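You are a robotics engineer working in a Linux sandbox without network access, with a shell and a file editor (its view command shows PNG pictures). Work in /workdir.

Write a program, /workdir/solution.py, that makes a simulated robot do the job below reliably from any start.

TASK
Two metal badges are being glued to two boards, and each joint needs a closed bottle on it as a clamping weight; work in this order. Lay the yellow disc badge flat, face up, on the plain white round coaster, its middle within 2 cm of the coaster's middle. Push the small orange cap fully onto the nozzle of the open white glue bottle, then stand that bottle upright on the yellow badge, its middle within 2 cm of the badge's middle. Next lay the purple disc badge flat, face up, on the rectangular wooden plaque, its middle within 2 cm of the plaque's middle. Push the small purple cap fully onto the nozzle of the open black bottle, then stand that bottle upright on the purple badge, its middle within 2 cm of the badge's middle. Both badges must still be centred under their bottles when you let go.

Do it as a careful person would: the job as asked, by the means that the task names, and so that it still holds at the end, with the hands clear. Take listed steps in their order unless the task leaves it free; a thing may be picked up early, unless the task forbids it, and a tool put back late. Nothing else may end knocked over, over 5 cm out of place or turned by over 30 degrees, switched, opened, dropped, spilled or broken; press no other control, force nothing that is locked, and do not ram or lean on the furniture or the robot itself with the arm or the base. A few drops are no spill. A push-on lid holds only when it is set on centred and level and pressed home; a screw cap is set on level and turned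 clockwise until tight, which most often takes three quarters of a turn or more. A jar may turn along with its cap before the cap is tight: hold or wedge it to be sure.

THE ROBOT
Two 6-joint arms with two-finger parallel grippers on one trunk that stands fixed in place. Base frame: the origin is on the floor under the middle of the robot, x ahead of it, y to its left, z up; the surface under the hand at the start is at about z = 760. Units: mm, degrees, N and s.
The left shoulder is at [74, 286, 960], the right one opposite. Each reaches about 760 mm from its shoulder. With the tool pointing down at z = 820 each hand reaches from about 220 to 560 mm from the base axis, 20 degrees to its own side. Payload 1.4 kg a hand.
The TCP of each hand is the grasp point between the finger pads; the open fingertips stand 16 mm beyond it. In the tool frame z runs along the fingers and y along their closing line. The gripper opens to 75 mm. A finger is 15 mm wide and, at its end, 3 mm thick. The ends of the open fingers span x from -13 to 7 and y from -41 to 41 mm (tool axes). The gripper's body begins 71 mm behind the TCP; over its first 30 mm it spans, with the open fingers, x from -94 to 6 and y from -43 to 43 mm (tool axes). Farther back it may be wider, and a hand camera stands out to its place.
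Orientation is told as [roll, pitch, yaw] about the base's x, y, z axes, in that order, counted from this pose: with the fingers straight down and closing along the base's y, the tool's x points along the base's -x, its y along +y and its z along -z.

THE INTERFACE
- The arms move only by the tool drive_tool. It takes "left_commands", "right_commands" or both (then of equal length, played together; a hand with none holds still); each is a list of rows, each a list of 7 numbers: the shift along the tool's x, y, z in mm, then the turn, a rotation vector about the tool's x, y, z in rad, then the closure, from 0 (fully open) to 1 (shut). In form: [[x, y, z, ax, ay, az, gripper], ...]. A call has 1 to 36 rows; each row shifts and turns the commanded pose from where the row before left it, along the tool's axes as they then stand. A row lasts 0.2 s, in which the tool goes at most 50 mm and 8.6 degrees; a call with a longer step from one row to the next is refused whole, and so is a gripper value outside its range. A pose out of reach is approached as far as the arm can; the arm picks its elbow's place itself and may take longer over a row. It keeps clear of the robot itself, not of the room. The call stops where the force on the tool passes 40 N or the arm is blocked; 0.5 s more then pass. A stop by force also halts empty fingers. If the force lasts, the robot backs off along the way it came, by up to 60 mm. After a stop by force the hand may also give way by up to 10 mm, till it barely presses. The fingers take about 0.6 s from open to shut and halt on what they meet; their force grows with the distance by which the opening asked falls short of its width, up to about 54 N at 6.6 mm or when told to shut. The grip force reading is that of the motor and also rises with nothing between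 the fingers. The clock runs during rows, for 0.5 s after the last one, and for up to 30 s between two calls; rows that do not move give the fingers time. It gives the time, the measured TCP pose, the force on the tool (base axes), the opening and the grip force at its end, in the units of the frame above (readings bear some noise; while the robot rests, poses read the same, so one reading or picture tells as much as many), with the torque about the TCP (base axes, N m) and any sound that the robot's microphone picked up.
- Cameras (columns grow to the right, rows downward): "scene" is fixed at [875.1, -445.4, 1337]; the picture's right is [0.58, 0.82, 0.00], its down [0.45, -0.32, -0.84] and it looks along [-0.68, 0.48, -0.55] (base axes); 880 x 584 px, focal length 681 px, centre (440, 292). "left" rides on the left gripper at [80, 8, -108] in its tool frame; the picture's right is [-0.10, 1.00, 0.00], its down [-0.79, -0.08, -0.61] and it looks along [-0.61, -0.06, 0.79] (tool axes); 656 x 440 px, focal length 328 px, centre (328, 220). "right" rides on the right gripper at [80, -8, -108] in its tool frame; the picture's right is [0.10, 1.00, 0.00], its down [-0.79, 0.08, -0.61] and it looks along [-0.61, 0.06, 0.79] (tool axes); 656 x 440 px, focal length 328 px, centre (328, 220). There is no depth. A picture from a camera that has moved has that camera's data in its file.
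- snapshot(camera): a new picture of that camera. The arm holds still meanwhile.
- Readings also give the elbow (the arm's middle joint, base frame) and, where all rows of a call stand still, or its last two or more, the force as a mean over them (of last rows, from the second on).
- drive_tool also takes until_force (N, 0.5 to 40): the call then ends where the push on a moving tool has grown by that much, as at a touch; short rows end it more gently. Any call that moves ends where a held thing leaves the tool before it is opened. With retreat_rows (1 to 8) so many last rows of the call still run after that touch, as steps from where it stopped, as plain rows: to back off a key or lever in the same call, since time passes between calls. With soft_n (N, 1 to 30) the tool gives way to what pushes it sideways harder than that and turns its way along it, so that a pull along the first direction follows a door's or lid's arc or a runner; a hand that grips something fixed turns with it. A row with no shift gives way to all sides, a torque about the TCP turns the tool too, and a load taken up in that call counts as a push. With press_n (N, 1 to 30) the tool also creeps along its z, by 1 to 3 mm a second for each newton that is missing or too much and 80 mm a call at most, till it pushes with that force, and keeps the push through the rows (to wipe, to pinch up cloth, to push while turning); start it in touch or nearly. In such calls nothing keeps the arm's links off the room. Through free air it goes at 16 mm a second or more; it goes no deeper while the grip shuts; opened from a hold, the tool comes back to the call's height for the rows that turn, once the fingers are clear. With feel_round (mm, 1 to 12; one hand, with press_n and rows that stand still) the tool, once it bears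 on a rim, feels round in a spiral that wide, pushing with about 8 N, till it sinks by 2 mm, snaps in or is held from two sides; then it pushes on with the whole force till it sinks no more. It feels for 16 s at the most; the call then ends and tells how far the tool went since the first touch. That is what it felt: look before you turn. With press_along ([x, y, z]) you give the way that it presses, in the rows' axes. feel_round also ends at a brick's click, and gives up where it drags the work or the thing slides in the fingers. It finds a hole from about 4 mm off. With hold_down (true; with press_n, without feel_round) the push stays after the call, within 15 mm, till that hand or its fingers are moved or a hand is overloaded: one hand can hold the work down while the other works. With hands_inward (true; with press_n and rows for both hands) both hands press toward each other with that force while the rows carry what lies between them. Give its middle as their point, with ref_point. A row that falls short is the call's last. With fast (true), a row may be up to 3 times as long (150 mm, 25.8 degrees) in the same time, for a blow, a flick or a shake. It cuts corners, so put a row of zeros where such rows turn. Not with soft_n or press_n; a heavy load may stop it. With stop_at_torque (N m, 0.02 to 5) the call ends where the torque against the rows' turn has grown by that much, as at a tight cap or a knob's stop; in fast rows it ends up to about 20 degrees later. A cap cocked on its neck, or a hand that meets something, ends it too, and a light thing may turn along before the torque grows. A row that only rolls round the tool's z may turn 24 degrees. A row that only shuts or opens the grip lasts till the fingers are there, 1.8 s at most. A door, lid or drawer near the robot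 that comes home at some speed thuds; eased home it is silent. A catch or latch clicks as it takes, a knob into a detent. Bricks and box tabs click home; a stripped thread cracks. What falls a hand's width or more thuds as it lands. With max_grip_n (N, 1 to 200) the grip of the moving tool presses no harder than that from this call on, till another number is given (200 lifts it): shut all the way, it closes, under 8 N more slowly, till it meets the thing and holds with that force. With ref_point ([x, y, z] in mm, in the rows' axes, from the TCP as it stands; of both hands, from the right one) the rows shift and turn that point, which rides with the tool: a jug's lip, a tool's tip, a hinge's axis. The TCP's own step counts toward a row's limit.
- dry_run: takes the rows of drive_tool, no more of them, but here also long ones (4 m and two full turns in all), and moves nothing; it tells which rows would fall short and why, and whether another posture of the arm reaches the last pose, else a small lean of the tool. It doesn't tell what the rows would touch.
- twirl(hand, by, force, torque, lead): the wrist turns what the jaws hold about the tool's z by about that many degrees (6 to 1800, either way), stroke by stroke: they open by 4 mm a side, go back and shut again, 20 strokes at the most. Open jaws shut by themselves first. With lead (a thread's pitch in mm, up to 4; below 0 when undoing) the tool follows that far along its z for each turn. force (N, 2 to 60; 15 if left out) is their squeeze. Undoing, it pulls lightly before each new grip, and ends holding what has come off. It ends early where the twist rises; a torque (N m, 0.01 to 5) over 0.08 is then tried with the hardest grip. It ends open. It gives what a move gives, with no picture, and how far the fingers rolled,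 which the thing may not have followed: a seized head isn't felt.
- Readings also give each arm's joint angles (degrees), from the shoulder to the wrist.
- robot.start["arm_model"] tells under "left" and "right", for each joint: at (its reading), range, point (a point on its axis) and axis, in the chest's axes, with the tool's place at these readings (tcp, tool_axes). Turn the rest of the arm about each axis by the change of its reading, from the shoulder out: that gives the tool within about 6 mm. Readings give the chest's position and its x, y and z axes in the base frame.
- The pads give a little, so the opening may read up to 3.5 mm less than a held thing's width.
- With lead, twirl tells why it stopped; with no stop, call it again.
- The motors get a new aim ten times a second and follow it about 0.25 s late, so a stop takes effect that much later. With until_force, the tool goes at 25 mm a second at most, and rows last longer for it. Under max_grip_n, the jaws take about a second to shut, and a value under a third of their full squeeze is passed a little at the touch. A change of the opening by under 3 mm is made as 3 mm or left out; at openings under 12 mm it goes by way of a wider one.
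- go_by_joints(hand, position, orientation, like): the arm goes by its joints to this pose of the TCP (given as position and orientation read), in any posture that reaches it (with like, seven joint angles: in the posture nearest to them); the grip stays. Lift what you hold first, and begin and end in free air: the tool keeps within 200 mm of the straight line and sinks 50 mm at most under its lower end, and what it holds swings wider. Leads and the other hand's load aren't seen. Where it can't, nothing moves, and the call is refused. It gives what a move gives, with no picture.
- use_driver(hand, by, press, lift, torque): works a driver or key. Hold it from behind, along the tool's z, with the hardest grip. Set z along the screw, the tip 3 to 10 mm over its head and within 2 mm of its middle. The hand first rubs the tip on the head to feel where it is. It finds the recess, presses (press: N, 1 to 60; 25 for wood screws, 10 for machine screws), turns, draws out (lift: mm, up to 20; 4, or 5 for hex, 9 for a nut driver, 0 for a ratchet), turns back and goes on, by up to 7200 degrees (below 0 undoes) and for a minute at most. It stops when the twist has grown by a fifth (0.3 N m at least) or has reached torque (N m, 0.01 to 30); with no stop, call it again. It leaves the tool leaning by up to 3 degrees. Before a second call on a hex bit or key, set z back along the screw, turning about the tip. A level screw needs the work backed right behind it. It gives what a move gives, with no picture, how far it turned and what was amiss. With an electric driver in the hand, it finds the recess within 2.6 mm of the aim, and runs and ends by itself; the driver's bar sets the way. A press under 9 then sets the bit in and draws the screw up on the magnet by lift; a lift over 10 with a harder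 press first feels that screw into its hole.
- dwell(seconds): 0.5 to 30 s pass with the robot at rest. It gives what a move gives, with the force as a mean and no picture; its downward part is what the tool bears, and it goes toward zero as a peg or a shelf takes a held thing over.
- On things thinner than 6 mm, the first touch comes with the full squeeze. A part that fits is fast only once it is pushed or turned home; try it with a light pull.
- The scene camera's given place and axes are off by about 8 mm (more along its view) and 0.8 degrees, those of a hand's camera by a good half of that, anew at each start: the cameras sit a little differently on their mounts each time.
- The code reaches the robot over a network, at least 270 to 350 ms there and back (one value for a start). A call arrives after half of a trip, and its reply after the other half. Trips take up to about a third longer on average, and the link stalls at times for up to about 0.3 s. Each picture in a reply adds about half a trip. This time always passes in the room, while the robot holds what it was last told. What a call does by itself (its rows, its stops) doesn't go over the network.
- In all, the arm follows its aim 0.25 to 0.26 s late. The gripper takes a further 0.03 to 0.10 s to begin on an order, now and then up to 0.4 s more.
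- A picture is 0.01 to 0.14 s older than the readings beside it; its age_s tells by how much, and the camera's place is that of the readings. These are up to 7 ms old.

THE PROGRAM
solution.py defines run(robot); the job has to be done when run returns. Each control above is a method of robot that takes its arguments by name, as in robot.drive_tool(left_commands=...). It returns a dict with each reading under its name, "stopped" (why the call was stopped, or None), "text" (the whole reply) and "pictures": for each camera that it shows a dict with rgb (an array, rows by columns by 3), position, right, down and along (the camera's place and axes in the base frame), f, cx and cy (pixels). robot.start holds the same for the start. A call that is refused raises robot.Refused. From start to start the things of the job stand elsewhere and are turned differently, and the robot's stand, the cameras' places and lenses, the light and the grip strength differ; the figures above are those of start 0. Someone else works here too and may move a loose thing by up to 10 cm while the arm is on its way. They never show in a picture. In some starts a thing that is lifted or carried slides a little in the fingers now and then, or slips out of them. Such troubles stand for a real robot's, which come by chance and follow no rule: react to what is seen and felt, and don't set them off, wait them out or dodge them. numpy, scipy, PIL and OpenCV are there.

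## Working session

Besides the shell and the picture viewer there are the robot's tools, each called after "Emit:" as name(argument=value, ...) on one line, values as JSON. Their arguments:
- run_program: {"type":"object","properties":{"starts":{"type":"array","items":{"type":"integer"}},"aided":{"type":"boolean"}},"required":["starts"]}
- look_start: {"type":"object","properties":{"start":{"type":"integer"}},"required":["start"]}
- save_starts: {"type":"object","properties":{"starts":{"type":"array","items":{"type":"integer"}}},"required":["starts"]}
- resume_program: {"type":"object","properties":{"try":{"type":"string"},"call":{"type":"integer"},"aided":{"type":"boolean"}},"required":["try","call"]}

Start 0 reads:
t: 0.0
left_position: [268.9, 50.9, 1016.1]
left_orientation: [0.0, -0.5, -0.2]
left_wrist_force: [-0.5, -0.3, 0.9]
left_moment: [-0.03, 0.01, 0.02]
left_gripper_width: 75.0
left_gripper_force: 0.0
left_joint angles: [44.7, 19.0, 0.0, 74.0, 86.6, 90.3, 44.5]
left_elbow: [134.9, 225.0, 1210.0]
right_position: [321.9, -227.4, 1015.5]
right_orientation: [0.5, -0.1, 0.0]
right_wrist_force: [0.5, -0.4, -0.8]
right_moment: [0.04, 0.02, 0.0]
right_gripper_width: 75.0
right_gripper_force: 0.1
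right_joint angles: [13.1, 9.6, 0.0, 86.0, 84.2, 89.6, 13.1]
right_elbow: [121.9, -284.8, 1220.2]
chest position: [-0.0, 0.0, 960.1]
chest axes: [[1.0, -0.0002, 0.0], [0.0002, 1.0, 0.0], [0.0, 0.0, 1.0]]
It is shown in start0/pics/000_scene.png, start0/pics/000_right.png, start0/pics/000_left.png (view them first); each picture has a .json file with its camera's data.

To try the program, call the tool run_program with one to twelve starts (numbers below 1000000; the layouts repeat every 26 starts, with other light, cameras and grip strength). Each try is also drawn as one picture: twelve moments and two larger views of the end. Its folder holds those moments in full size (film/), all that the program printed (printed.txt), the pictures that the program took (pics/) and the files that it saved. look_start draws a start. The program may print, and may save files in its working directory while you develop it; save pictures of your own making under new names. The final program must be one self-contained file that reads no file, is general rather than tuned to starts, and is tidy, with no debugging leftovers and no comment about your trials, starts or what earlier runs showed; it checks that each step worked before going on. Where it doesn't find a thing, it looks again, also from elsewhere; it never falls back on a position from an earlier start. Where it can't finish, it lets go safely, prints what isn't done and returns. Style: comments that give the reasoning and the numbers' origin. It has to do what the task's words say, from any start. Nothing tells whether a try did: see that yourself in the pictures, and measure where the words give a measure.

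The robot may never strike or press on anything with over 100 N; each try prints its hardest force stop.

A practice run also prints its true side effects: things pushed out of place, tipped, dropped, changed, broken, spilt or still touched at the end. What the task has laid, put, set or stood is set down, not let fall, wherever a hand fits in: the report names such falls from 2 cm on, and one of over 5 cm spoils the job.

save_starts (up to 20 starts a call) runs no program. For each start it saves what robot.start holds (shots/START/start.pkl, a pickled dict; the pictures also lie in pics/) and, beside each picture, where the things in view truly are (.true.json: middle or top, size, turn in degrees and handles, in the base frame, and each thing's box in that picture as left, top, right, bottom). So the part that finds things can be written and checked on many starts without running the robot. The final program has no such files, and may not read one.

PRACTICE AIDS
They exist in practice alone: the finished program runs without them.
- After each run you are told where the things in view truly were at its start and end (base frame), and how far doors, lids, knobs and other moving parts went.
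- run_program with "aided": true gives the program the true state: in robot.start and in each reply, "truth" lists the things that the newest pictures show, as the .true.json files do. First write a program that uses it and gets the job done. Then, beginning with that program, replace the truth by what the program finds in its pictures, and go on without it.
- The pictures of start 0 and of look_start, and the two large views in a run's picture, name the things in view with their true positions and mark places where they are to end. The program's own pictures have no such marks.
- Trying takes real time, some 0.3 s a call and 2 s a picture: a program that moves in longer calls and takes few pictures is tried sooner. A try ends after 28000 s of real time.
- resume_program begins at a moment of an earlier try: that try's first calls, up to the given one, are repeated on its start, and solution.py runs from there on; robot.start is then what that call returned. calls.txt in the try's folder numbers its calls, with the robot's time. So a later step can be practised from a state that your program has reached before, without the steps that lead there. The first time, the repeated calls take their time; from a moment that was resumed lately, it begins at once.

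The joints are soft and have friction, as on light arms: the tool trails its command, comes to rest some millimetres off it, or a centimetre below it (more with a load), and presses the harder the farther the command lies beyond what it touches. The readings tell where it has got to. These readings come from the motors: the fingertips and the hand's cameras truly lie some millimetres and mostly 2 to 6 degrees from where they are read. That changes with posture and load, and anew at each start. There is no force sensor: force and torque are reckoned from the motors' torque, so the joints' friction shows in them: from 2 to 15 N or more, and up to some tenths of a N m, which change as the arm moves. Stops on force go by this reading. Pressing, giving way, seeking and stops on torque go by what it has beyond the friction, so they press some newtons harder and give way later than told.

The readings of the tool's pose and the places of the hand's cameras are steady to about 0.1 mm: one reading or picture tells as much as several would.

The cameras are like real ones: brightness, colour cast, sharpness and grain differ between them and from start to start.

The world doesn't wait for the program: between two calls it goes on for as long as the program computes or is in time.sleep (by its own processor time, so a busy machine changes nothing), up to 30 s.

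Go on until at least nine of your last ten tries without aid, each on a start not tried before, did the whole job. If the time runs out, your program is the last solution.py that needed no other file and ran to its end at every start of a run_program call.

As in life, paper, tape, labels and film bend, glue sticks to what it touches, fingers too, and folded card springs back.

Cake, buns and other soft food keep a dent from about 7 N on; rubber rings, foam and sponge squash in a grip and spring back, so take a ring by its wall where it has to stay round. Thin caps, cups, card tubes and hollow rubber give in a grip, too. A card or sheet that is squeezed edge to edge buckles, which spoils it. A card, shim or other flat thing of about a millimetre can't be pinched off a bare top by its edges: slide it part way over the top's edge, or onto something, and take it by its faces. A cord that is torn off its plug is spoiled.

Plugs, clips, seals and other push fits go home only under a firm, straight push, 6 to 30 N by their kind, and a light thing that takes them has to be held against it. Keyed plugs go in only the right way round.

```bash
cd /workdir; ls -laR . | head -50; cat start0/pics/*.json; nproc; free -g; python3 -c "import cv2, scipy, numpy; print(cv2.__version__, scipy.__version__, numpy.__version__)"
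```

```text
.:
total 16
drwxr-xr-x  4 agent agent 4096 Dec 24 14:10 .
drwxr-xr-x 22 root  root  4096 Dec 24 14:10 ..
drwxr-xr-x  2 agent agent 4096 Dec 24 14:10 pics
drwxr-xr-x  3 agent agent 4096 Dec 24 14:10 start0

./pics:
total 8
drwxr-xr-x 2 agent agent 4096 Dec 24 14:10 .
drwxr-xr-x 4 agent agent 4096 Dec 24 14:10 ..

./start0:
total 12
drwxr-xr-x 3 agent agent 4096 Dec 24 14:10 .
drwxr-xr-x 4 agent agent 4096 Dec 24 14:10 ..
drwxr-xr-x 2 agent agent 4096 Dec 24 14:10 pics

./start0/pics:
total 1436
drwxr-xr-x 2 agent agent   4096 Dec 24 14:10 .
drwxr-xr-x 3 agent agent   4096 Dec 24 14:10 ..
-rw-r--r-- 1 agent agent    194 Jan  1  1970 000_left.json
-rw-r--r-- 1 agent agent 393717 Jan  1  1970 000_left.png
-rw-r--r-- 1 agent agent    195 Jan  1  1970 000_right.json
-rw-r--r-- 1 agent agent 391933 Jan  1  1970 000_right.png
-rw-r--r-- 1 agent agent    196 Jan  1  1970 000_scene.json
-rw-r--r-- 1 agent agent 656064 Jan  1  1970 000_scene.png
{"position": [188.2, 60.1, 1123.2], "right": [0.1005, 0.995, 0.0006], "down": [0.7806, -0.0791, 0.6199], "along": [0.6168, -0.0618, -0.7846], "f": 328.4, "cx": 328.0, "cy": 220.0, "age_s": 0.05}{"position": [242.9, -236.0, 1123.0], "right": [-0.099, 0.995, 0.0077], "down": [0.7855, 0.0733, 0.6144], "along": [0.6108, 0.0668, -0.7889], "f": 328.4, "cx": 328.0, "cy": 220.0, "age_s": 0.033}{"position": [875.1, -445.4, 1337.0], "right": [0.5775, 0.8164, 0.0], "down": [0.4485, -0.3172, -0.8356], "along": [-0.6822, 0.4826, -0.5493], "f": 681.2, "cx": 440.0, "cy": 292.0, "age_s": 0.039}2
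               total        used        free      shared  buff/cache   available
Mem:               3           0           3           0           0           3
Swap:              0           0           0
4.12.0 1.16.1 2.3.5
```

View /workdir/start0/pics/000_scene.png

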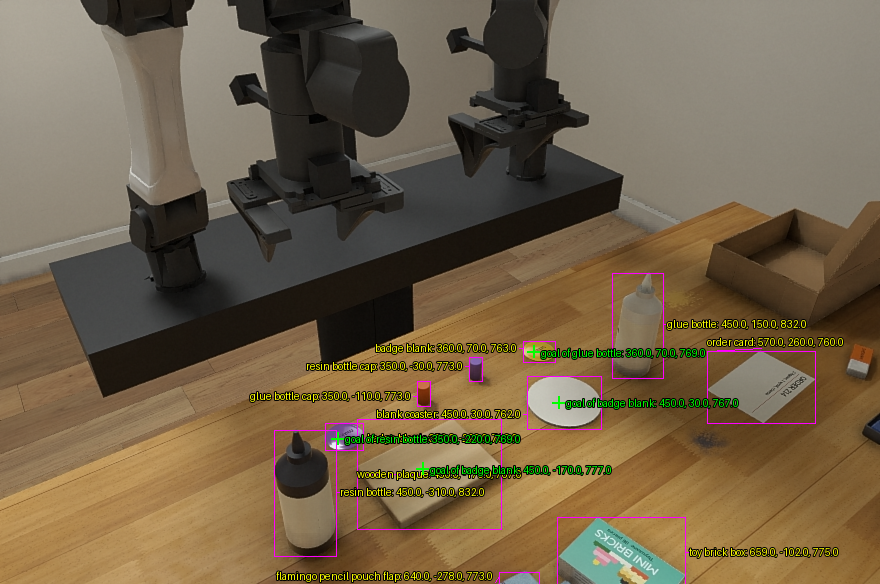

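View /workdir/start0/pics/000_right.png

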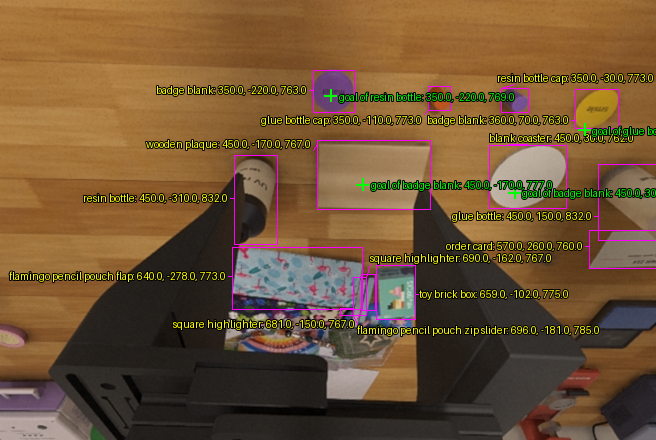

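View /workdir/start0/pics/000_left.png

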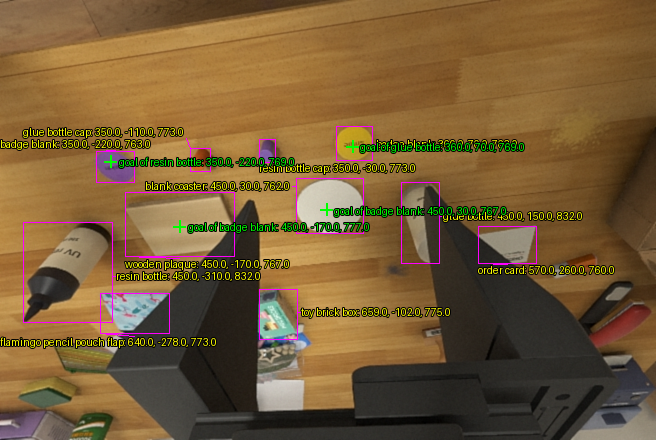

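Emit:
save_starts(starts=[0,1,2,3,4,5,6,7,8,9,10,11,12,13,14,15,16,17,18,19])

```text
shots/0: start.pkl, pics/000_scene.true.json, pics/000_right.true.json, pics/000_left.true.json
shots/1: start.pkl, pics/000_scene.true.json, pics/000_right.true.json, pics/000_left.true.json
shots/2: start.pkl, pics/000_scene.true.json, pics/000_right.true.json, pics/000_left.true.json
shots/3: start.pkl, pics/000_scene.true.json, pics/000_right.true.json, pics/000_left.true.json
shots/4: start.pkl, pics/000_scene.true.json, pics/000_right.true.json, pics/000_left.true.json
shots/5: start.pkl, pics/000_scene.true.json, pics/000_right.true.json, pics/000_left.true.json
shots/6: start.pkl, pics/000_scene.true.json, pics/000_right.true.json, pics/000_left.true.json
shots/7: start.pkl, pics/000_scene.true.json, pics/000_right.true.json, pics/000_left.true.json
shots/8: start.pkl, pics/000_scene.true.json, pics/000_right.true.json, pics/000_left.true.json
shots/9: start.pkl, pics/000_scene.true.json, pics/000_right.true.json, pics/000_left.true.json
shots/10: start.pkl, pics/000_scene.true.json, pics/000_right.true.json, pics/000_left.true.json
shots/11: start.pkl, pics/000_scene.true.json, pics/000_right.true.json, pics/000_left.true.json
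shots/12: start.pkl, pics/000_scene.true.json, pics/000_right.true.json, pics/000_left.true.json
shots/13: start.pkl, pics/000_scene.true.json, pics/000_right.true.json, pics/000_left.true.json
shots/14: start.pkl, pics/000_scene.true.json, pics/000_right.true.json, pics/000_left.true.json
shots/15: start.pkl, pics/000_scene.true.json, pics/000_right.true.json, pics/000_left.true.json
shots/16: start.pkl, pics/000_scene.true.json, pics/000_right.true.json, pics/000_left.true.json
shots/17: start.pkl, pics/000_scene.true.json, pics/000_right.true.json, pics/000_left.true.json
shots/18: start.pkl, pics/000_scene.true.json, pics/000_right.true.json, pics/000_left.true.json
shots/19: start.pkl, pics/000_scene.true.json, pics/000_right.true.json, pics/000_left.true.json
```

Emit:
save_starts(starts=[20,21,22,23,24,25,26,27,28,29,30,31,32,33,34,35,36,37,38,39])

```text
shots/20: start.pkl, pics/000_scene.true.json, pics/000_right.true.json, pics/000_left.true.json
shots/21: start.pkl, pics/000_scene.true.json, pics/000_right.true.json, pics/000_left.true.json
shots/22: start.pkl, pics/000_scene.true.json, pics/000_right.true.json, pics/000_left.true.json
shots/23: start.pkl, pics/000_scene.true.json, pics/000_right.true.json, pics/000_left.true.json
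shots/24: start.pkl, pics/000_scene.true.json, pics/000_right.true.json, pics/000_left.true.json
shots/25: start.pkl, pics/000_scene.true.json, pics/000_right.true.json, pics/000_left.true.json
shots/26: start.pkl, pics/000_scene.true.json, pics/000_right.true.json, pics/000_left.true.json
shots/27: start.pkl, pics/000_scene.true.json, pics/000_right.true.json, pics/000_left.true.json
shots/28: start.pkl, pics/000_scene.true.json, pics/000_right.true.json, pics/000_left.true.json
shots/29: start.pkl, pics/000_scene.true.json, pics/000_right.true.json, pics/000_left.true.json
shots/30: start.pkl, pics/000_scene.true.json, pics/000_right.true.json, pics/000_left.true.json
shots/31: start.pkl, pics/000_scene.true.json, pics/000_right.true.json, pics/000_left.true.json
shots/32: start.pkl, pics/000_scene.true.json, pics/000_right.true.json, pics/000_left.true.json
shots/33: start.pkl, pics/000_scene.true.json, pics/000_right.true.json, pics/000_left.true.json
shots/34: start.pkl, pics/000_scene.true.json, pics/000_right.true.json, pics/000_left.true.json
shots/35: start.pkl, pics/000_scene.true.json, pics/000_right.true.json, pics/000_left.true.json
shots/36: start.pkl, pics/000_scene.true.json, pics/000_right.true.json, pics/000_left.true.json
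shots/37: start.pkl, pics/000_scene.true.json, pics/000_right.true.json, pics/000_left.true.json
shots/38: start.pkl, pics/000_scene.true.json, pics/000_right.true.json, pics/000_left.true.json
shots/39: start.pkl, pics/000_scene.true.json, pics/000_right.true.json, pics/000_left.true.json
```

```bash
cd /workdir; ls shots/0 shots/0/pics; cat shots/0/pics/000_scene.true.json; echo; python3 -c "
import pickle
s=pickle.load(open('shots/0/start.pkl','rb'))
for k,v in s.items():
    if k=='pictures':
        for c,p in v.items(): print(c,{a:(b.shape if a=='rgb' else b) for a,b in p.items()})
    else: print(k,':',v)
"
```

```text
shots/0:
pics
start.pkl

shots/0/pics:
000_left.json
000_left.png
000_left.true.json
000_right.json
000_right.png
000_right.true.json
000_scene.json
000_scene.png
000_scene.true.json
{"time_s": 0.0, "things": [{"name": "badge blank", "centre": [360.0, 70.0, 763.0], "size": [38.0, 38.0, 6.0], "yaw": -90.0, "tilt": 0, "foot_top_z": [760.0, 766.0], "box": [523, 341, 555, 362]}, {"name": "blank coaster", "centre": [450.0, 30.0, 762.0], "size": [90.0, 90.0, 4.0], "yaw": -90.0, "tilt": 0, "foot_top_z": [760.0, 764.0], "box": [527, 376, 601, 429]}, {"name": "glue bottle", "centre": [450.0, 150.0, 832.0], "size": [48.0, 48.0, 144.0], "yaw": -90.0, "tilt": 0, "foot_top_z": [760.0, 904.0], "box": [612, 273, 663, 378]}, {"name": "badge blank", "centre": [350.0, -220.0, 763.0], "size": [38.0, 38.0, 6.0], "yaw": -90.0, "tilt": 0, "foot_top_z": [760.0, 766.0], "box": [325, 423, 363, 450]}, {"name": "wooden plaque", "centre": [450.0, -170.0, 767.0], "size": [130.0, 90.0, 14.0], "yaw": -90.0, "tilt": 0, "foot_top_z": [760.0, 774.0], "box": [357, 419, 501, 529]}, {"name": "resin bottle", "centre": [450.0, -310.0, 832.0], "size": [48.0, 48.0, 144.0], "yaw": -90.0,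 "tilt": 0, "foot_top_z": [760.0, 904.0], "box": [274, 430, 336, 556]}, {"name": "resin bottle cap", "centre": [350.0, -30.0, 773.0], "size": [16.0, 16.0, 27.0], "yaw": -90.0, "tilt": 0, "foot_top_z": [760.0, 787.0], "box": [469, 357, 482, 381]}, {"name": "glue bottle cap", "centre": [350.0, -110.0, 773.0], "size": [16.0, 16.0, 27.0], "yaw": -90.0, "tilt": 0, "foot_top_z": [760.0, 787.0], "box": [417, 381, 430, 406]}, {"name": "flamingo pencil pouch flap", "centre": [640.0, -278.0, 773.0], "handles": [[688.0, -282.0, 774.0]], "moves": "turns", "axis": [-0.14, -0.99, -0.02], "pivot": [603.0, -165.0, 767.0], "now": -0.0, "shut_open": [0.0, 40.0], "box": [499, 572, 539, 584]}, {"name": "toy brick box", "centre": [659.0, -102.0, 775.0], "size": [92.0, 62.0, 26.0], "yaw": -170.0, "tilt": 2, "foot_top_z": [760.0, 790.0], "box": [557, 517, 685, 584]}, {"name": "square highlighter", "centre": [681.0, -150.0, 767.0], "size": [10.0, 10.0, 98.0], "yaw": 87.0, "tilt": 88, "foot_top_z": [760.0, 774.0]}, {"name": "flamingo pencil pouch zip slider", "centre": [696.0, -181.0, 785.0], "handles": [[700.0, -189.0, 787.0]], "moves": "slides", "axis": [-0.06, -1.0, -0.07], "now": 0.0, "shut_open": [0.0, 209.0]}, {"name": "square highlighter", "centre": [690.0, -162.0, 767.0], "size": [10.0, 10.0, 106.0], "yaw": 88.0, "tilt": 88, "foot_top_z": [760.0, 775.0]}, {"name": "order card", "centre": [570.0, 260.0, 760.0], "size": [127.0, 76.0, 0.0], "yaw": -86.0, "tilt": 0, "foot_top_z": [760.0, 760.0], "box": [707, 351, 815, 423]}]}
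stopped : None
text : t: 0.0
left_position: [268.9, 50.9, 1016.1]
left_orientation: [0.0, -0.5, -0.2]
left_wrist_force: [-0.5, -0.3, 0.9]
left_moment: [-0.03, 0.01, 0.02]
left_gripper_width: 75.0
left_gripper_force: 0.0
left_joint angles: [44.7, 19.0, 0.0, 74.0, 86.6, 90.3, 44.5]
left_elbow: [134.9, 225.0, 1210.0]
right_position: [321.9, -227.4, 1015.5]
right_orientation: [0.5, -0.1, 0.0]
right_wrist_force: [0.5, -0.4, -0.8]
right_moment: [0.04, 0.02, 0.0]
right_gripper_width: 75.0
right_gripper_force: 0.1
right_joint angles: [13.1, 9.6, 0.0, 86.0, 84.2, 89.6, 13.1]
right_elbow: [121.9, -284.8, 1220.2]
chest position: [-0.0, 0.0, 960.1]
chest axes: [[1.0, -0.0002, 0.0], [0.0002, 1.0, 0.0], [0.0, 0.0, 1.0]]
t : 0.0
left_position : [268.9, 50.9, 1016.1]
left_orientation : [0.0, -0.5, -0.2]
left_wrist_force : [-0.5, -0.3, 0.9]
left_moment : [-0.03, 0.01, 0.02]
left_gripper_width : 75.0
left_gripper_force : 0.0
left_joint angles : [44.7, 19.0, 0.0, 74.0, 86.6, 90.3, 44.5]
left_elbow : [134.9, 225.0, 1210.0]
right_position : [321.9, -227.4, 1015.5]
right_orientation : [0.5, -0.1, 0.0]
right_wrist_force : [0.5, -0.4, -0.8]
right_moment : [0.04, 0.02, 0.0]
right_gripper_width : 75.0
right_gripper_force : 0.1
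right_joint angles : [13.1, 9.6, 0.0, 86.0, 84.2, 89.6, 13.1]
right_elbow : [121.9, -284.8, 1220.2]
chest position : [-0.0, 0.0, 960.1]
chest axes : [[1.0, -0.0002, 0.0], [0.0002, 1.0, 0.0], [0.0, 0.0, 1.0]]
scene {'position': array([ 875.1, -445.4, 1337. ]), 'right': array([0.5775, 0.8164, 0.    ]), 'down': array([ 0.4485, -0.3172, -0.8356]), 'along': array([-0.6822,  0.4826, -0.5493]), 'f': 681.2, 'cx': 440.0, 'cy': 292.0, 'age_s': 0.039, 'rgb': (584, 880, 3)}
right {'position': array([ 242.9, -236. , 1123. ]), 'right': array([-0.099 ,  0.995 ,  0.0077]), 'down': array([0.7855, 0.0733, 0.6144]), 'along': array([ 0.6108,  0.0668, -0.7889]), 'f': 328.4, 'cx': 328.0, 'cy': 220.0, 'age_s': 0.033, 'rgb': (440, 656, 3)}
left {'position': array([ 188.2,   60.1, 1123.2]), 'right': array([1.005e-01, 9.950e-01, 6.000e-04]), 'down': array([ 0.7806, -0.0791,  0.6199]), 'along': array([ 0.6168, -0.0618, -0.7846]), 'f': 328.4, 'cx': 328.0, 'cy': 220.0, 'age_s': 0.05, 'rgb': (440, 656, 3)}
arm_model : {'left': {'at': [44.72, 18.97, 0.0, 74.03, 86.64, 90.33, 44.51], 'range': [[-148.0, 173.0], [-88.0, 118.0], [0.0, 0.0], [2.0, 175.0], [-88.0, 88.0], [2.0, 178.0], [-118.0, 118.0]], 'point': [[60.0, 300.0, -40.9], [74.2, 285.9, 0.0], [74.2, 285.9, 0.0], [135.2, 225.5, 249.7], [311.3, 51.2, 296.8], [339.7, 23.1, 223.0], [311.9, 50.8, 187.5]], 'axis': [[0.0, 0.0, -1.0], [0.7036, 0.7106, 0.0], [0.0, 0.0, 0.0], [0.7036, 0.7106, 0.0], [0.7036, 0.7106, 0.0], [0.7106, -0.7036, 0.0063], [-0.0086, 0.0003, 1.0]], 'slides': [False, False, False, False, False, False, False], 'tcp': [269.0, 51.0, 56.1], 'tool_axes': [[-1.0, 0.0036, -0.0086], [0.0036, 1.0, -0.0003], [0.0086, -0.0003, -1.0]]}, 'right': {'at': [13.13, 9.61, 0.0, 86.04, 84.18, 89.57, 13.08], 'range': [[-148.0, 173.0], [-88.0, 118.0], [0.0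, 0.0], [2.0, 175.0], [-88.0, 88.0], [2.0, 178.0], [-118.0, 118.0]], 'point': [[60.0, -300.0, -40.9], [79.5, -295.4, 0.0], [79.5, -295.4, 0.0], [122.4, -285.4, 260.3], [365.6, -228.7, 295.9], [404.3, -219.7, 222.0], [365.8, -228.4, 186.6]], 'axis': [[0.0, 0.0, 1.0], [-0.2272, 0.9738, 0.0], [0.0, 0.0, 0.0], [-0.2272, 0.9738, 0.0], [-0.2272, 0.9738, 0.0], [-0.9738, -0.2272, -0.003], [0.0012, 0.008, -1.0]], 'slides': [False, False, False, False, False, False, False], 'tcp': [322.0, -227.4, 55.5], 'tool_axes': [[-1.0, -0.001, -0.0012], [-0.001, 1.0, 0.008], [0.0012, 0.008, -1.0]]}}
```

```bash
cd /workdir; cat > dump.py <<'E'
import json,pickle,glob
import numpy as np
for i in range(40):
    s=pickle.load(open(f'shots/{i}/start.pkl','rb'))
    th={}
    for c in ['scene','left','right']:
        for t in json.load(open(f'shots/{i}/pics/000_{c}.true.json'))['things']:
            th[(t['name'],tuple(t['centre']))]=t
    print('---',i,'L',s['left_position'],'R',s['right_position'],'chest',s['chest position'],'scene',s['pictures']['scene']['position'],s['pictures']['scene']['f'],s['pictures']['left']['f'])
    o=[]
    for (n,c),t in th.items():
        if any(k in n for k in ['badge','coaster','bottle','plaque']): print('   ',n,c,t.get('size'),t.get('yaw'),t.get('tilt'))
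        else: o.append(f"{n}{tuple(int(x) for x in c)}")
    print('    other:',o)
E
python3 dump.py | head -270
```

```text
--- 0 L [268.9, 50.9, 1016.1] R [321.9, -227.4, 1015.5] chest [-0.0, 0.0, 960.1] scene [ 875.1 -445.4 1337. ] 681.2 328.4
    badge blank (360.0, 70.0, 763.0) [38.0, 38.0, 6.0] -90.0 0
    blank coaster (450.0, 30.0, 762.0) [90.0, 90.0, 4.0] -90.0 0
    glue bottle (450.0, 150.0, 832.0) [48.0, 48.0, 144.0] -90.0 0
    badge blank (350.0, -220.0, 763.0) [38.0, 38.0, 6.0] -90.0 0
    wooden plaque (450.0, -170.0, 767.0) [130.0, 90.0, 14.0] -90.0 0
    resin bottle (450.0, -310.0, 832.0) [48.0, 48.0, 144.0] -90.0 0
    resin bottle cap (350.0, -30.0, 773.0) [16.0, 16.0, 27.0] -90.0 0
    glue bottle cap (350.0, -110.0, 773.0) [16.0, 16.0, 27.0] -90.0 0
    other: ['flamingo pencil pouch flap(640, -278, 773)', 'toy brick box(659, -102, 775)', 'square highlighter(681, -150, 767)', 'flamingo pencil pouch zip slider(696, -181, 785)', 'square highlighter(690, -162, 767)', 'order card(570, 260, 760)']
--- 1 L [254.5, 473.4, 1014.3] R [259.8, -86.6, 1015.3] chest [0.0, 0.0, 960.0] scene [ 388.   743.1 1542.2] 798.2 328.4
    badge blank (460.0, 170.0, 763.0) [38.0, 38.0, 6.0] -90.0 0
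    blank coaster (550.0, 130.0, 762.0) [90.0, 90.0, 4.0] -90.0 0
    glue bottle (550.0, 250.0, 832.0) [48.0, 48.0, 144.0] -90.0 0
    badge blank (450.0, -120.0, 763.0) [38.0, 38.0, 6.0] -90.0 0
    wooden plaque (550.0, -70.0, 767.0) [130.0, 90.0, 14.0] -90.0 0
    resin bottle (550.0, -210.0, 832.0) [48.0, 48.0, 144.0] -90.0 0
    glue bottle cap (450.0, -10.0, 773.0) [16.0, 16.0, 27.0] -90.0 0
    resin bottle cap (450.0, 70.0, 773.0) [16.0, 16.0, 27.0] -90.0 0
    other: ['mailer box(550, 630, 790)', 'mailer lid(658, 630, 913)']
--- 2 L [295.6, 153.1, 1015.7] R [255.3, -99.0, 1015.5] chest [-0.0, -0.1, 960.0] scene [ 842.4  326.9 1475. ] 708.2 328.4
    badge blank (410.0, 170.0, 763.0) [38.0, 38.0, 6.0] -90.0 0
    blank coaster (500.0, 130.0, 762.0) [90.0, 90.0, 4.0] -90.0 0
    glue bottle (500.0, 250.0, 832.0) [48.0, 48.0, 144.0] -90.0 0
    badge blank (400.0, -120.0, 763.0) [38.0, 38.0, 6.0] -90.0 0
    wooden plaque (500.0, -70.0, 767.0) [130.0, 90.0, 14.0] -90.0 0
    resin bottle (500.0, -210.0, 832.0) [48.0, 48.0, 144.0] -90.0 0
    resin bottle cap (400.0, 70.0, 773.0) [16.0, 16.0, 27.0] -90.0 0
    glue bottle cap (400.0, -10.0, 773.0) [16.0, 16.0, 27.0] -90.0 0
    other: []
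--- 3 L [287.9, 166.6, 1015.2] R [260.3, -85.5, 1015.7] chest [-0.0, -0.2, 959.9] scene [ 363.3 -550.4 1448.3] 661.2 328.4
    badge blank (360.0, 220.0, 763.0) [38.0, 38.0, 6.0] -90.0 0
    blank coaster (450.0, 180.0, 762.0) [90.0, 90.0, 4.0] -90.0 0
    glue bottle (450.0, 300.0, 832.0) [48.0, 48.0, 144.0] -90.0 0
    badge blank (350.0, -70.0, 763.0) [38.0, 38.0, 6.0] -90.0 0
    wooden plaque (450.0, -20.0, 767.0) [130.0, 90.0, 14.0] -90.0 0
    resin bottle (450.0, -160.0, 832.0) [48.0, 48.0, 144.0] -90.0 0
    resin bottle cap (350.0, 120.0, 773.0) [16.0, 16.0, 27.0] -90.0 0
    glue bottle cap (350.0, 40.0, 773.0) [16.0, 16.0, 27.0] -90.0 0
    other: ['flamingo pencil pouch flap(640, -128, 773)']
--- 4 L [297.0, 149.9, 1015.6] R [263.0, -77.4, 1015.5] chest [-0.1, 0.2, 959.9] scene [ 856.1   96.6 1495.2] 756.7 328.4
    badge blank (360.0, 170.0, 763.0) [38.0, 38.0, 6.0] -90.0 0
    blank coaster (450.0, 130.0, 762.0) [90.0, 90.0, 4.0] -90.0 0
    glue bottle (450.0, 250.0, 832.0) [48.0, 48.0, 144.0] -90.0 0
    badge blank (350.0, -120.0, 763.0) [38.0, 38.0, 6.0] -90.0 0
    wooden plaque (450.0, -70.0, 767.0) [130.0, 90.0, 14.0] -90.0 0
    resin bottle (450.0, -210.0, 832.0) [48.0, 48.0, 144.0] -90.0 0
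    resin bottle cap (350.0, 70.0, 773.0) [16.0, 16.0, 27.0] -90.0 0
    glue bottle cap (350.0, -10.0, 773.0) [16.0, 16.0, 27.0] -90.0 0
    other: ['order card(570, 360, 760)']
--- 5 L [302.1, 133.1, 1014.4] R [301.9, -144.1, 1015.3] chest [0.1, 0.0, 959.9] scene [ 695.9 -873.5 1593.1] 802.3 328.4
    badge blank (360.0, 120.0, 763.0) [38.0, 38.0, 6.0] -90.0 0
    blank coaster (450.0, 80.0, 762.0) [90.0, 90.0, 4.0] -90.0 0
    glue bottle (450.0, 200.0, 832.0) [48.0, 48.0, 144.0] -90.0 0
    badge blank (350.0, -170.0, 763.0) [38.0, 38.0, 6.0] -90.0 0
    wooden plaque (450.0, -120.0, 767.0) [130.0, 90.0, 14.0] -90.0 0
    resin bottle (450.0, -260.0, 832.0) [48.0, 48.0, 144.0] -90.0 0
    glue bottle cap (350.0, -60.0, 773.0) [16.0, 16.0, 27.0] -90.0 0
    resin bottle cap (350.0, 20.0, 773.0) [16.0, 16.0, 27.0] -90.0 0
    other: ['order card(570, 310, 760)', 'flamingo pencil pouch flap(640, -228, 773)', 'toy brick box(659, -52, 775)', 'square highlighter(681, -100, 767)']
--- 6 L [294.7, 158.9, 1015.5] R [258.3, -84.9, 1014.8] chest [0.0, -0.0, 960.1] scene [ 511.2  508.7 1580.9] 639.5 328.4
    badge blank (410.0, 220.0, 763.0) [38.0, 38.0, 6.0] -90.0 0
    blank coaster (500.0, 180.0, 762.0) [90.0, 90.0, 4.0] -90.0 0
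    glue bottle (500.0, 300.0, 832.0) [48.0, 48.0, 144.0] -90.0 0
    badge blank (400.0, -70.0, 763.0) [38.0, 38.0, 6.0] -90.0 0
    wooden plaque (500.0, -20.0, 767.0) [130.0, 90.0, 14.0] -90.0 0
    resin bottle (500.0, -160.0, 832.0) [48.0, 48.0, 144.0] -90.0 0
    resin bottle cap (400.0, 120.0, 773.0) [16.0, 16.0, 27.0] -90.0 0
    glue bottle cap (400.0, 40.0, 773.0) [16.0, 16.0, 27.0] -90.0 0
    other: []
--- 7 L [254.1, 98.5, 1015.6] R [254.6, -100.5, 1015.3] chest [-0.1, 0.0, 960.0] scene [ 561.  -444.5 1562.3] 598.6 328.4
    badge blank (360.0, 120.0, 763.0) [38.0, 38.0, 6.0] -90.0 0
    blank coaster (450.0, 80.0, 762.0) [90.0, 90.0, 4.0] -90.0 0
    glue bottle (450.0, 200.0, 832.0) [48.0, 48.0, 144.0] -90.0 0
    badge blank (350.0, -170.0, 763.0) [38.0, 38.0, 6.0] -90.0 0
    wooden plaque (450.0, -120.0, 767.0) [130.0, 90.0, 14.0] -90.0 0
    resin bottle (450.0, -260.0, 832.0) [48.0, 48.0, 144.0] -90.0 0
    glue bottle cap (350.0, -60.0, 773.0) [16.0, 16.0, 27.0] -90.0 0
    resin bottle cap (350.0, 20.0, 773.0) [16.0, 16.0, 27.0] -90.0 0
    other: []
--- 8 L [306.4, 135.3, 1015.7] R [258.2, -85.9, 1015.5] chest [-0.1, 0.0, 960.0] scene [ 755.1  226.7 1553.2] 708.6 328.4
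    badge blank (360.0, 170.0, 763.0) [38.0, 38.0, 6.0] -90.0 0
    blank coaster (450.0, 130.0, 762.0) [90.0, 90.0, 4.0] -90.0 0
    glue bottle (450.0, 250.0, 832.0) [48.0, 48.0, 144.0] -90.0 0
    badge blank (350.0, -120.0, 763.0) [38.0, 38.0, 6.0] -90.0 0
    wooden plaque (450.0, -70.0, 767.0) [130.0, 90.0, 14.0] -90.0 0
    resin bottle (450.0, -210.0, 832.0) [48.0, 48.0, 144.0] -90.0 0
    resin bottle cap (350.0, 70.0, 773.0) [16.0, 16.0, 27.0] -90.0 0
    glue bottle cap (350.0, -10.0, 773.0) [16.0, 16.0, 27.0] -90.0 0
    other: ['order card(570, 360, 760)', 'toy brick box(659, -2, 775)']
--- 9 L [293.8, 154.4, 1015.6] R [251.7, -106.0, 1015.5] chest [0.1, -0.1, 960.0] scene [ 528.9 -574.1 1404.8] 666.1 328.4
    badge blank (360.0, 170.0, 763.0) [38.0, 38.0, 6.0] -90.0 0
    blank coaster (450.0, 130.0, 762.0) [90.0, 90.0, 4.0] -90.0 0
    glue bottle (450.0, 250.0, 832.0) [48.0, 48.0, 144.0] -90.0 0
    badge blank (350.0, -120.0, 763.0) [38.0, 38.0, 6.0] -90.0 0
    wooden plaque (450.0, -70.0, 767.0) [130.0, 90.0, 14.0] -90.0 0
    resin bottle (450.0, -210.0, 832.0) [48.0, 48.0, 144.0] -90.0 0
    resin bottle cap (350.0, 70.0, 773.0) [16.0, 16.0, 27.0] -90.0 0
    glue bottle cap (350.0, -10.0, 773.0) [16.0, 16.0, 27.0] -90.0 0
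    other: ['order card(570, 360, 760)']
--- 10 L [302.4, 135.5, 1015.7] R [264.7, -69.1, 1015.1] chest [0.1, 0.0, 960.0] scene [ 337.2 -652.5 1339.7] 751.4 328.4
    badge blank (310.0, 170.0, 763.0) [38.0, 38.0, 6.0] -90.0 0
    blank coaster (400.0, 130.0, 762.0) [90.0, 90.0, 4.0] -90.0 0
    glue bottle (400.0, 250.0, 832.0) [48.0, 48.0, 144.0] -90.0 0
    badge blank (300.0, -120.0, 763.0) [38.0, 38.0, 6.0] -90.0 0
    wooden plaque (400.0, -70.0, 767.0) [130.0, 90.0, 14.0] -90.0 0
    resin bottle (400.0, -210.0, 832.0) [48.0, 48.0, 144.0] -90.0 0
    resin bottle cap (300.0, 70.0, 773.0) [16.0, 16.0, 27.0] -90.0 0
    glue bottle cap (300.0, -10.0, 773.0) [16.0, 16.0, 27.0] -90.0 0
    other: ['order card(520, 360, 760)', 'toy brick box(609, -2, 775)', 'flamingo pencil pouch flap(590, -178, 773)', 'square highlighter(631, -50, 767)', 'square highlighter(640, -62, 767)', 'flamingo pencil pouch zip slider(646, -81, 785)']
--- 11 L [289.8, 271.1, 1015.7] R [272.0, -30.5, 1014.7] chest [0.0, -0.0, 960.1] scene [ 799.3 -333.7 1404.6] 716.6 328.4
    badge blank (360.0, 270.0, 763.0) [38.0, 38.0, 6.0] -90.0 0
    blank coaster (450.0, 230.0, 762.0) [90.0, 90.0, 4.0] -90.0 0
    glue bottle (450.0, 350.0, 832.0) [48.0, 48.0, 144.0] -90.0 0
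    badge blank (350.0, -20.0, 763.0) [38.0, 38.0, 6.0] -90.0 0
    wooden plaque (450.0, 30.0, 767.0) [130.0, 90.0, 14.0] -90.0 0
    resin bottle (450.0, -110.0, 832.0) [48.0, 48.0, 144.0] -90.0 0
    resin bottle cap (350.0, 170.0, 773.0) [16.0, 16.0, 27.0] -90.0 0
    glue bottle cap (350.0, 90.0, 773.0) [16.0, 16.0, 27.0] -90.0 0
    other: ['order card(570, 460, 760)', 'flamingo pencil pouch flap(640, -78, 773)']
--- 12 L [284.2, 430.3, 1012.5] R [298.4, -148.3, 1015.3] chest [0.1, -0.0, 960.0] scene [ 833.3  370.7 1645.7] 802.3 328.4
    badge blank (460.0, 70.0, 763.0) [38.0, 38.0, 6.0] -90.0 0
    blank coaster (550.0, 30.0, 762.0) [90.0, 90.0, 4.0] -90.0 0
    glue bottle (550.0, 150.0, 832.0) [48.0, 48.0, 144.0] -90.0 0
    badge blank (450.0, -220.0, 763.0) [38.0, 38.0, 6.0] -90.0 0
    wooden plaque (550.0, -170.0, 767.0) [130.0, 90.0, 14.0] -90.0 0
    resin bottle (550.0, -310.0, 832.0) [48.0, 48.0, 144.0] -90.0 0
    glue bottle cap (450.0, -110.0, 773.0) [16.0, 16.0, 27.0] -90.0 0
    resin bottle cap (450.0, -30.0, 773.0) [16.0, 16.0, 27.0] -90.0 0
    other: ['mailer box(550, 530, 790)', 'mailer lid(658, 530, 913)']
--- 13 L [252.0, 471.2, 1013.3] R [253.9, -103.5, 1015.3] chest [-0.2, 0.2, 960.1] scene [1051.   358.5 1381.4] 742.7 328.4
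    badge blank (410.0, 170.0, 763.0) [38.0, 38.0, 6.0] -90.0 0
    blank coaster (500.0, 130.0, 762.0) [90.0, 90.0, 4.0] -90.0 0
    glue bottle (500.0, 250.0, 832.0) [48.0, 48.0, 144.0] -90.0 0
    badge blank (400.0, -120.0, 763.0) [38.0, 38.0, 6.0] -90.0 0
    wooden plaque (500.0, -70.0, 767.0) [130.0, 90.0, 14.0] -90.0 0
    resin bottle (500.0, -210.0, 832.0) [48.0, 48.0, 144.0] -90.0 0
    glue bottle cap (400.0, -10.0, 773.0) [16.0, 16.0, 27.0] -90.0 0
    resin bottle cap (400.0, 70.0, 773.0) [16.0, 16.0, 27.0] -90.0 0
    other: ['mailer box(500, 630, 790)', 'mailer lid(608, 630, 913)']
--- 14 L [293.7, 159.4, 1015.1] R [264.9, -62.6, 1015.2] chest [0.0, 0.2, 960.3] scene [ 405.6  720.7 1377.8] 685.0 328.4
    badge blank (410.0, 220.0, 763.0) [38.0, 38.0, 6.0] -90.0 0
    blank coaster (500.0, 180.0, 762.0) [90.0, 90.0, 4.0] -90.0 0
    glue bottle (500.0, 300.0, 832.0) [48.0, 48.0, 144.0] -90.0 0
    badge blank (400.0, -70.0, 763.0) [38.0, 38.0, 6.0] -90.0 0
    wooden plaque (500.0, -20.0, 767.0) [130.0, 90.0, 14.0] -90.0 0
    resin bottle (500.0, -160.0, 832.0) [48.0, 48.0, 144.0] -90.0 0
    resin bottle cap (400.0, 120.0, 773.0) [16.0, 16.0, 27.0] -90.0 0
    glue bottle cap (400.0, 40.0, 773.0) [16.0, 16.0, 27.0] -90.0 0
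    other: []
--- 15 L [302.3, 139.0, 1015.1] R [305.3, -134.1, 1015.4] chest [-0.1, 0.2, 959.9] scene [ 834.1  452.7 1384.9] 749.9 328.4
    badge blank (410.0, 170.0, 763.0) [38.0, 38.0, 6.0] -90.0 0
    blank coaster (500.0, 130.0, 762.0) [90.0, 90.0, 4.0] -90.0 0
    glue bottle (500.0, 250.0, 832.0) [48.0, 48.0, 144.0] -90.0 0
    badge blank (400.0, -120.0, 763.0) [38.0, 38.0, 6.0] -90.0 0
    wooden plaque (500.0, -70.0, 767.0) [130.0, 90.0, 14.0] -90.0 0
    resin bottle (500.0, -210.0, 832.0) [48.0, 48.0, 144.0] -90.0 0
    resin bottle cap (400.0, 70.0, 773.0) [16.0, 16.0, 27.0] -90.0 0
    glue bottle cap (400.0, -10.0, 773.0) [16.0, 16.0, 27.0] -90.0 0
    other: []
--- 16 L [292.6, 161.4, 1015.3] R [266.1, -56.3, 1015.6] chest [-0.1, 0.2, 959.9] scene [ 691.1  438.1 1554.1] 689.6 328.4
    badge blank (410.0, 220.0, 763.0) [38.0, 38.0, 6.0] -90.0 0
    blank coaster (500.0, 180.0, 762.0) [90.0, 90.0, 4.0] -90.0 0
    glue bottle (500.0, 300.0, 832.0) [48.0, 48.0, 144.0] -90.0 0
    badge blank (400.0, -70.0, 763.0) [38.0, 38.0, 6.0] -90.0 0
    wooden plaque (500.0, -20.0, 767.0) [130.0, 90.0, 14.0] -90.0 0
    resin bottle (500.0, -160.0, 832.0) [48.0, 48.0, 144.0] -90.0 0
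    resin bottle cap (400.0, 120.0, 773.0) [16.0, 16.0, 27.0] -90.0 0
    glue bottle cap (400.0, 40.0, 773.0) [16.0, 16.0, 27.0] -90.0 0
    other: []
--- 17 L [270.8, 450.3, 1013.5] R [306.9, -130.9, 1015.7] chest [-0.1, 0.1, 959.8] scene [ 692.   673.3 1490.8] 802.3 328.4
    badge blank (410.0, 120.0, 763.0) [38.0, 38.0, 6.0] -90.0 0
    blank coaster (500.0, 80.0, 762.0) [90.0, 90.0, 4.0] -90.0 0
    glue bottle (500.0, 200.0, 832.0) [48.0, 48.0, 144.0] -90.0 0
    badge blank (400.0, -170.0, 763.0) [38.0, 38.0, 6.0] -90.0 0
    wooden plaque (500.0, -120.0, 767.0) [130.0, 90.0, 14.0] -90.0 0
    resin bottle (500.0, -260.0, 832.0) [48.0, 48.0, 144.0] -90.0 0
    glue bottle cap (400.0, -60.0, 773.0) [16.0, 16.0, 27.0] -90.0 0
    resin bottle cap (400.0, 20.0, 773.0) [16.0, 16.0, 27.0] -90.0 0
    other: ['mailer box(500, 580, 790)', 'mailer lid(608, 580, 913)']
--- 18 L [296.8, 153.4, 1015.5] R [255.3, -98.3, 1015.3] chest [0.1, 0.0, 959.9] scene [ 863.7 -340.8 1352.5] 698.8 328.4
    badge blank (360.0, 170.0, 763.0) [38.0, 38.0, 6.0] -90.0 0
    blank coaster (450.0, 130.0, 762.0) [90.0, 90.0, 4.0] -90.0 0
    glue bottle (450.0, 250.0, 832.0) [48.0, 48.0, 144.0] -90.0 0
    badge blank (350.0, -120.0, 763.0) [38.0, 38.0, 6.0] -90.0 0
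    wooden plaque (450.0, -70.0, 767.0) [130.0, 90.0, 14.0] -90.0 0
    resin bottle (450.0, -210.0, 832.0) [48.0, 48.0, 144.0] -90.0 0
    resin bottle cap (350.0, 70.0, 773.0) [16.0, 16.0, 27.0] -90.0 0
    glue bottle cap (350.0, -10.0, 773.0) [16.0, 16.0, 27.0] -90.0 0
    other: ['order card(570, 360, 760)']
--- 19 L [251.2, 471.5, 1013.3] R [259.8, -86.2, 1015.2] chest [-0.1, 0.1, 959.9] scene [ 730.   732.3 1408.2] 802.3 328.4
    badge blank (410.0, 170.0, 763.0) [38.0, 38.0, 6.0] -90.0 0
    blank coaster (500.0, 130.0, 762.0) [90.0, 90.0, 4.0] -90.0 0
    glue bottle (500.0, 250.0, 832.0) [48.0, 48.0, 144.0] -90.0 0
    badge blank (400.0, -120.0, 763.0) [38.0, 38.0, 6.0] -90.0 0
    wooden plaque (500.0, -70.0, 767.0) [130.0, 90.0, 14.0] -90.0 0
    resin bottle (500.0, -210.0, 832.0) [48.0, 48.0, 144.0] -90.0 0
    glue bottle cap (400.0, -10.0, 773.0) [16.0, 16.0, 27.0] -90.0 0
    resin bottle cap (400.0, 70.0, 773.0) [16.0, 16.0, 27.0] -90.0 0
    other: ['mailer box(500, 630, 790)', 'mailer lid(608, 630, 913)']
--- 20 L [304.7, 138.7, 1016.0] R [262.0, -73.1, 1015.7] chest [0.2, -0.2, 959.9] scene [ 899.5 -291.3 1341.7] 711.4 328.4
    badge blank (360.0, 170.0, 763.0) [38.0, 38.0, 6.0] -90.0 0
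    blank coaster (450.0, 130.0, 762.0) [90.0, 90.0, 4.0] -90.0 0
    glue bottle (450.0, 250.0, 832.0) [48.0, 48.0, 144.0] -90.0 0
    badge blank (350.0, -120.0, 763.0) [38.0, 38.0, 6.0] -90.0 0
    wooden plaque (450.0, -70.0, 767.0) [130.0, 90.0, 14.0] -90.0 0
    resin bottle (450.0, -210.0, 832.0) [48.0, 48.0, 144.0] -90.0 0
    resin bottle cap (350.0, 70.0, 773.0) [16.0, 16.0, 27.0] -90.0 0
    glue bottle cap (350.0, -10.0, 773.0) [16.0, 16.0, 27.0] -90.0 0
    other: ['order card(570, 360, 760)']
--- 21 L [297.3, 154.0, 1015.2] R [264.4, -69.7, 1015.5] chest [0.1, 0.1, 960.1] scene [ 453.2 -568.6 1411.7] 667.6 328.4
    badge blank (410.0, 220.0, 763.0) [38.0, 38.0, 6.0] -90.0 0
    blank coaster (500.0, 180.0, 762.0) [90.0, 90.0, 4.0] -90.0 0
    glue bottle (500.0, 300.0, 832.0) [48.0, 48.0, 144.0] -90.0 0
    badge blank (400.0, -70.0, 763.0) [38.0, 38.0, 6.0] -90.0 0
    wooden plaque (500.0, -20.0, 767.0) [130.0, 90.0, 14.0] -90.0 0
    resin bottle (500.0, -160.0, 832.0) [48.0, 48.0, 144.0] -90.0 0
    resin bottle cap (400.0, 120.0, 773.0) [16.0, 16.0, 27.0] -90.0 0
    glue bottle cap (400.0, 40.0, 773.0) [16.0, 16.0, 27.0] -90.0 0
    other: []
--- 22 L [279.7, 277.4, 1014.7] R [393.7, -298.3, 884.8] chest [0.1, 0.1, 960.1] scene [ 828.2 -467.8 1368.2] 785.2 328.4
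    badge blank (360.0, 270.0, 763.0) [38.0, 38.0, 6.0] -90.0 0
    blank coaster (450.0, 230.0, 762.0) [90.0, 90.0, 4.0] -90.0 0
    glue bottle (450.0, 350.0, 832.0) [48.0, 48.0, 144.0] -90.0 0
    badge blank (350.0, -20.0, 763.0) [38.0, 38.0, 6.0] -90.0 0
    wooden plaque (450.0, 30.0, 767.0) [130.0, 90.0, 14.0] -90.0 0
    resin bottle (450.0, -110.0, 832.0) [48.0, 48.0, 144.0] -90.0 0
    resin bottle cap (350.0, 170.0, 773.0) [16.0, 16.0, 27.0] -90.0 0
    glue bottle cap (350.0, 90.0, 773.0) [16.0, 16.0, 27.0] -90.0 0
    other: ['flamingo pencil pouch flap(640, -78, 773)', 'gem painting kit(717, -139, 770)', 'mesh zip pouch flap(783, -278, 765)', 'mesh zip pouch(784, -276, 763)', 'order card(570, 460, 760)', 'satin pouch(761, -120, 762)', 'mesh zip pouch zip slider(803, -375, 768)', 'postal scale(610, -660, 769)']
--- 23 L [314.6, 236.7, 1014.7] R [268.8, -42.4, 1015.4] chest [-0.0, -0.0, 960.0] scene [ 794.3  507.3 1371.3] 748.5 328.4
    badge blank (360.0, 220.0, 763.0) [38.0, 38.0, 6.0] -90.0 0
    blank coaster (450.0, 180.0, 762.0) [90.0, 90.0, 4.0] -90.0 0
    glue bottle (450.0, 300.0, 832.0) [48.0, 48.0, 144.0] -90.0 0
    badge blank (350.0, -70.0, 763.0) [38.0, 38.0, 6.0] -90.0 0
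    wooden plaque (450.0, -20.0, 767.0) [130.0, 90.0, 14.0] -90.0 0
    resin bottle (450.0, -160.0, 832.0) [48.0, 48.0, 144.0] -90.0 0
    glue bottle cap (350.0, 40.0, 773.0) [16.0, 16.0, 27.0] -90.0 0
    resin bottle cap (350.0, 120.0, 773.0) [16.0, 16.0, 27.0] -90.0 0
    other: ['order card(570, 410, 760)']
--- 24 L [305.1, 138.5, 1015.5] R [248.8, -108.8, 1014.8] chest [-0.1, 0.0, 960.0] scene [ 452.5 -631.2 1408. ] 763.1 328.4
    badge blank (310.0, 120.0, 763.0) [38.0, 38.0, 6.0] -90.0 0
    blank coaster (400.0, 80.0, 762.0) [90.0, 90.0, 4.0] -90.0 0
    glue bottle (400.0, 200.0, 832.0) [48.0, 48.0, 144.0] -90.0 0
    badge blank (300.0, -170.0, 763.0) [38.0, 38.0, 6.0] -90.0 0
    wooden plaque (400.0, -120.0, 767.0) [130.0, 90.0, 14.0] -90.0 0
    resin bottle (400.0, -260.0, 832.0) [48.0, 48.0, 144.0] -90.0 0
    glue bottle cap (300.0, -60.0, 773.0) [16.0, 16.0, 27.0] -90.0 0
    resin bottle cap (300.0, 20.0, 773.0) [16.0, 16.0, 27.0] -90.0 0
    other: ['order card(520, 310, 760)', 'toy brick box(609, -52, 775)', 'flamingo pencil pouch flap(590, -228, 773)']
--- 25 L [301.0, 251.7, 1014.8] R [269.8, -32.0, 1015.1] chest [0.1, -0.0, 960.2] scene [ 553.9  570.9 1541.5] 616.0 328.4
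    badge blank (360.0, 270.0, 763.0) [38.0, 38.0, 6.0] -90.0 0
    blank coaster (450.0, 230.0, 762.0) [90.0, 90.0, 4.0] -90.0 0
    glue bottle (450.0, 350.0, 832.0) [48.0, 48.0, 144.0] -90.0 0
    badge blank (350.0, -20.0, 763.0) [38.0, 38.0, 6.0] -90.0 0
    wooden plaque (450.0, 30.0, 767.0) [130.0, 90.0, 14.0] -90.0 0
    resin bottle (450.0, -110.0, 832.0) [48.0, 48.0, 144.0] -90.0 0
    resin bottle cap (350.0, 170.0, 773.0) [16.0, 16.0, 27.0] -90.0 0
    glue bottle cap (350.0, 90.0, 773.0) [16.0, 16.0, 27.0] -90.0 0
    other: ['order card(570, 460, 760)', 'flamingo pencil pouch flap(640, -78, 773)']
--- 26 L [261.8, 74.4, 1016.0] R [307.9, -246.0, 1015.4] chest [-0.0, 0.1, 960.0] scene [ 765.7  634.7 1716.4] 802.3 328.4
    badge blank (360.0, 70.0, 763.0) [38.0, 38.0, 6.0] -90.0 0
    blank coaster (450.0, 30.0, 762.0) [90.0, 90.0, 4.0] -90.0 0
    glue bottle (450.0, 150.0, 832.0) [48.0, 48.0, 144.0] -90.0 0
    badge blank (350.0, -220.0, 763.0) [38.0, 38.0, 6.0] -90.0 0
    wooden plaque (450.0, -170.0, 767.0) [130.0, 90.0, 14.0] -90.0 0
    resin bottle (450.0, -310.0, 832.0) [48.0, 48.0, 144.0] -90.0 0
    resin bottle cap (350.0, -30.0, 773.0) [16.0, 16.0, 27.0] -90.0 0
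    glue bottle cap (350.0, -110.0, 773.0) [16.0, 16.0, 27.0] -90.0 0
    other: ['flamingo pencil pouch flap(640, -278, 773)', 'order card(570, 260, 760)']
```

```bash
cd /workdir; cat > mont.py <<'E'
import pickle,cv2,numpy as np,sys
def mont(ids,cam,fn,cols=3,sc=1):
    ims=[]
    for i in ids:
        s=pickle.load(open(f'shots/{i}/start.pkl','rb'))
        im=s['pictures'][cam]['rgb'][:,:,::-1].copy()
        im=cv2.resize(im,None,fx=sc,fy=sc,interpolation=cv2.INTER_AREA)
        cv2.putText(im,str(i),(5,25),0,0.8,(0,255,255),2)
        ims.append(im)
    while len(ims)%cols: ims.append(ims[0]*0)
    cv2.imwrite(fn,np.vstack([np.hstack(ims[r:r+cols]) for r in range(0,len(ims),cols)]))
if __name__=='__main__':
    mont(range(0,9),'scene','pics/m0.png',3,0.7)
    mont(range(9,18),'scene','pics/m1.png',3,0.7)
    mont(range(18,27),'scene','pics/m2.png',3,0.7)
E
python3 mont.py
```

```text
(no output)
```

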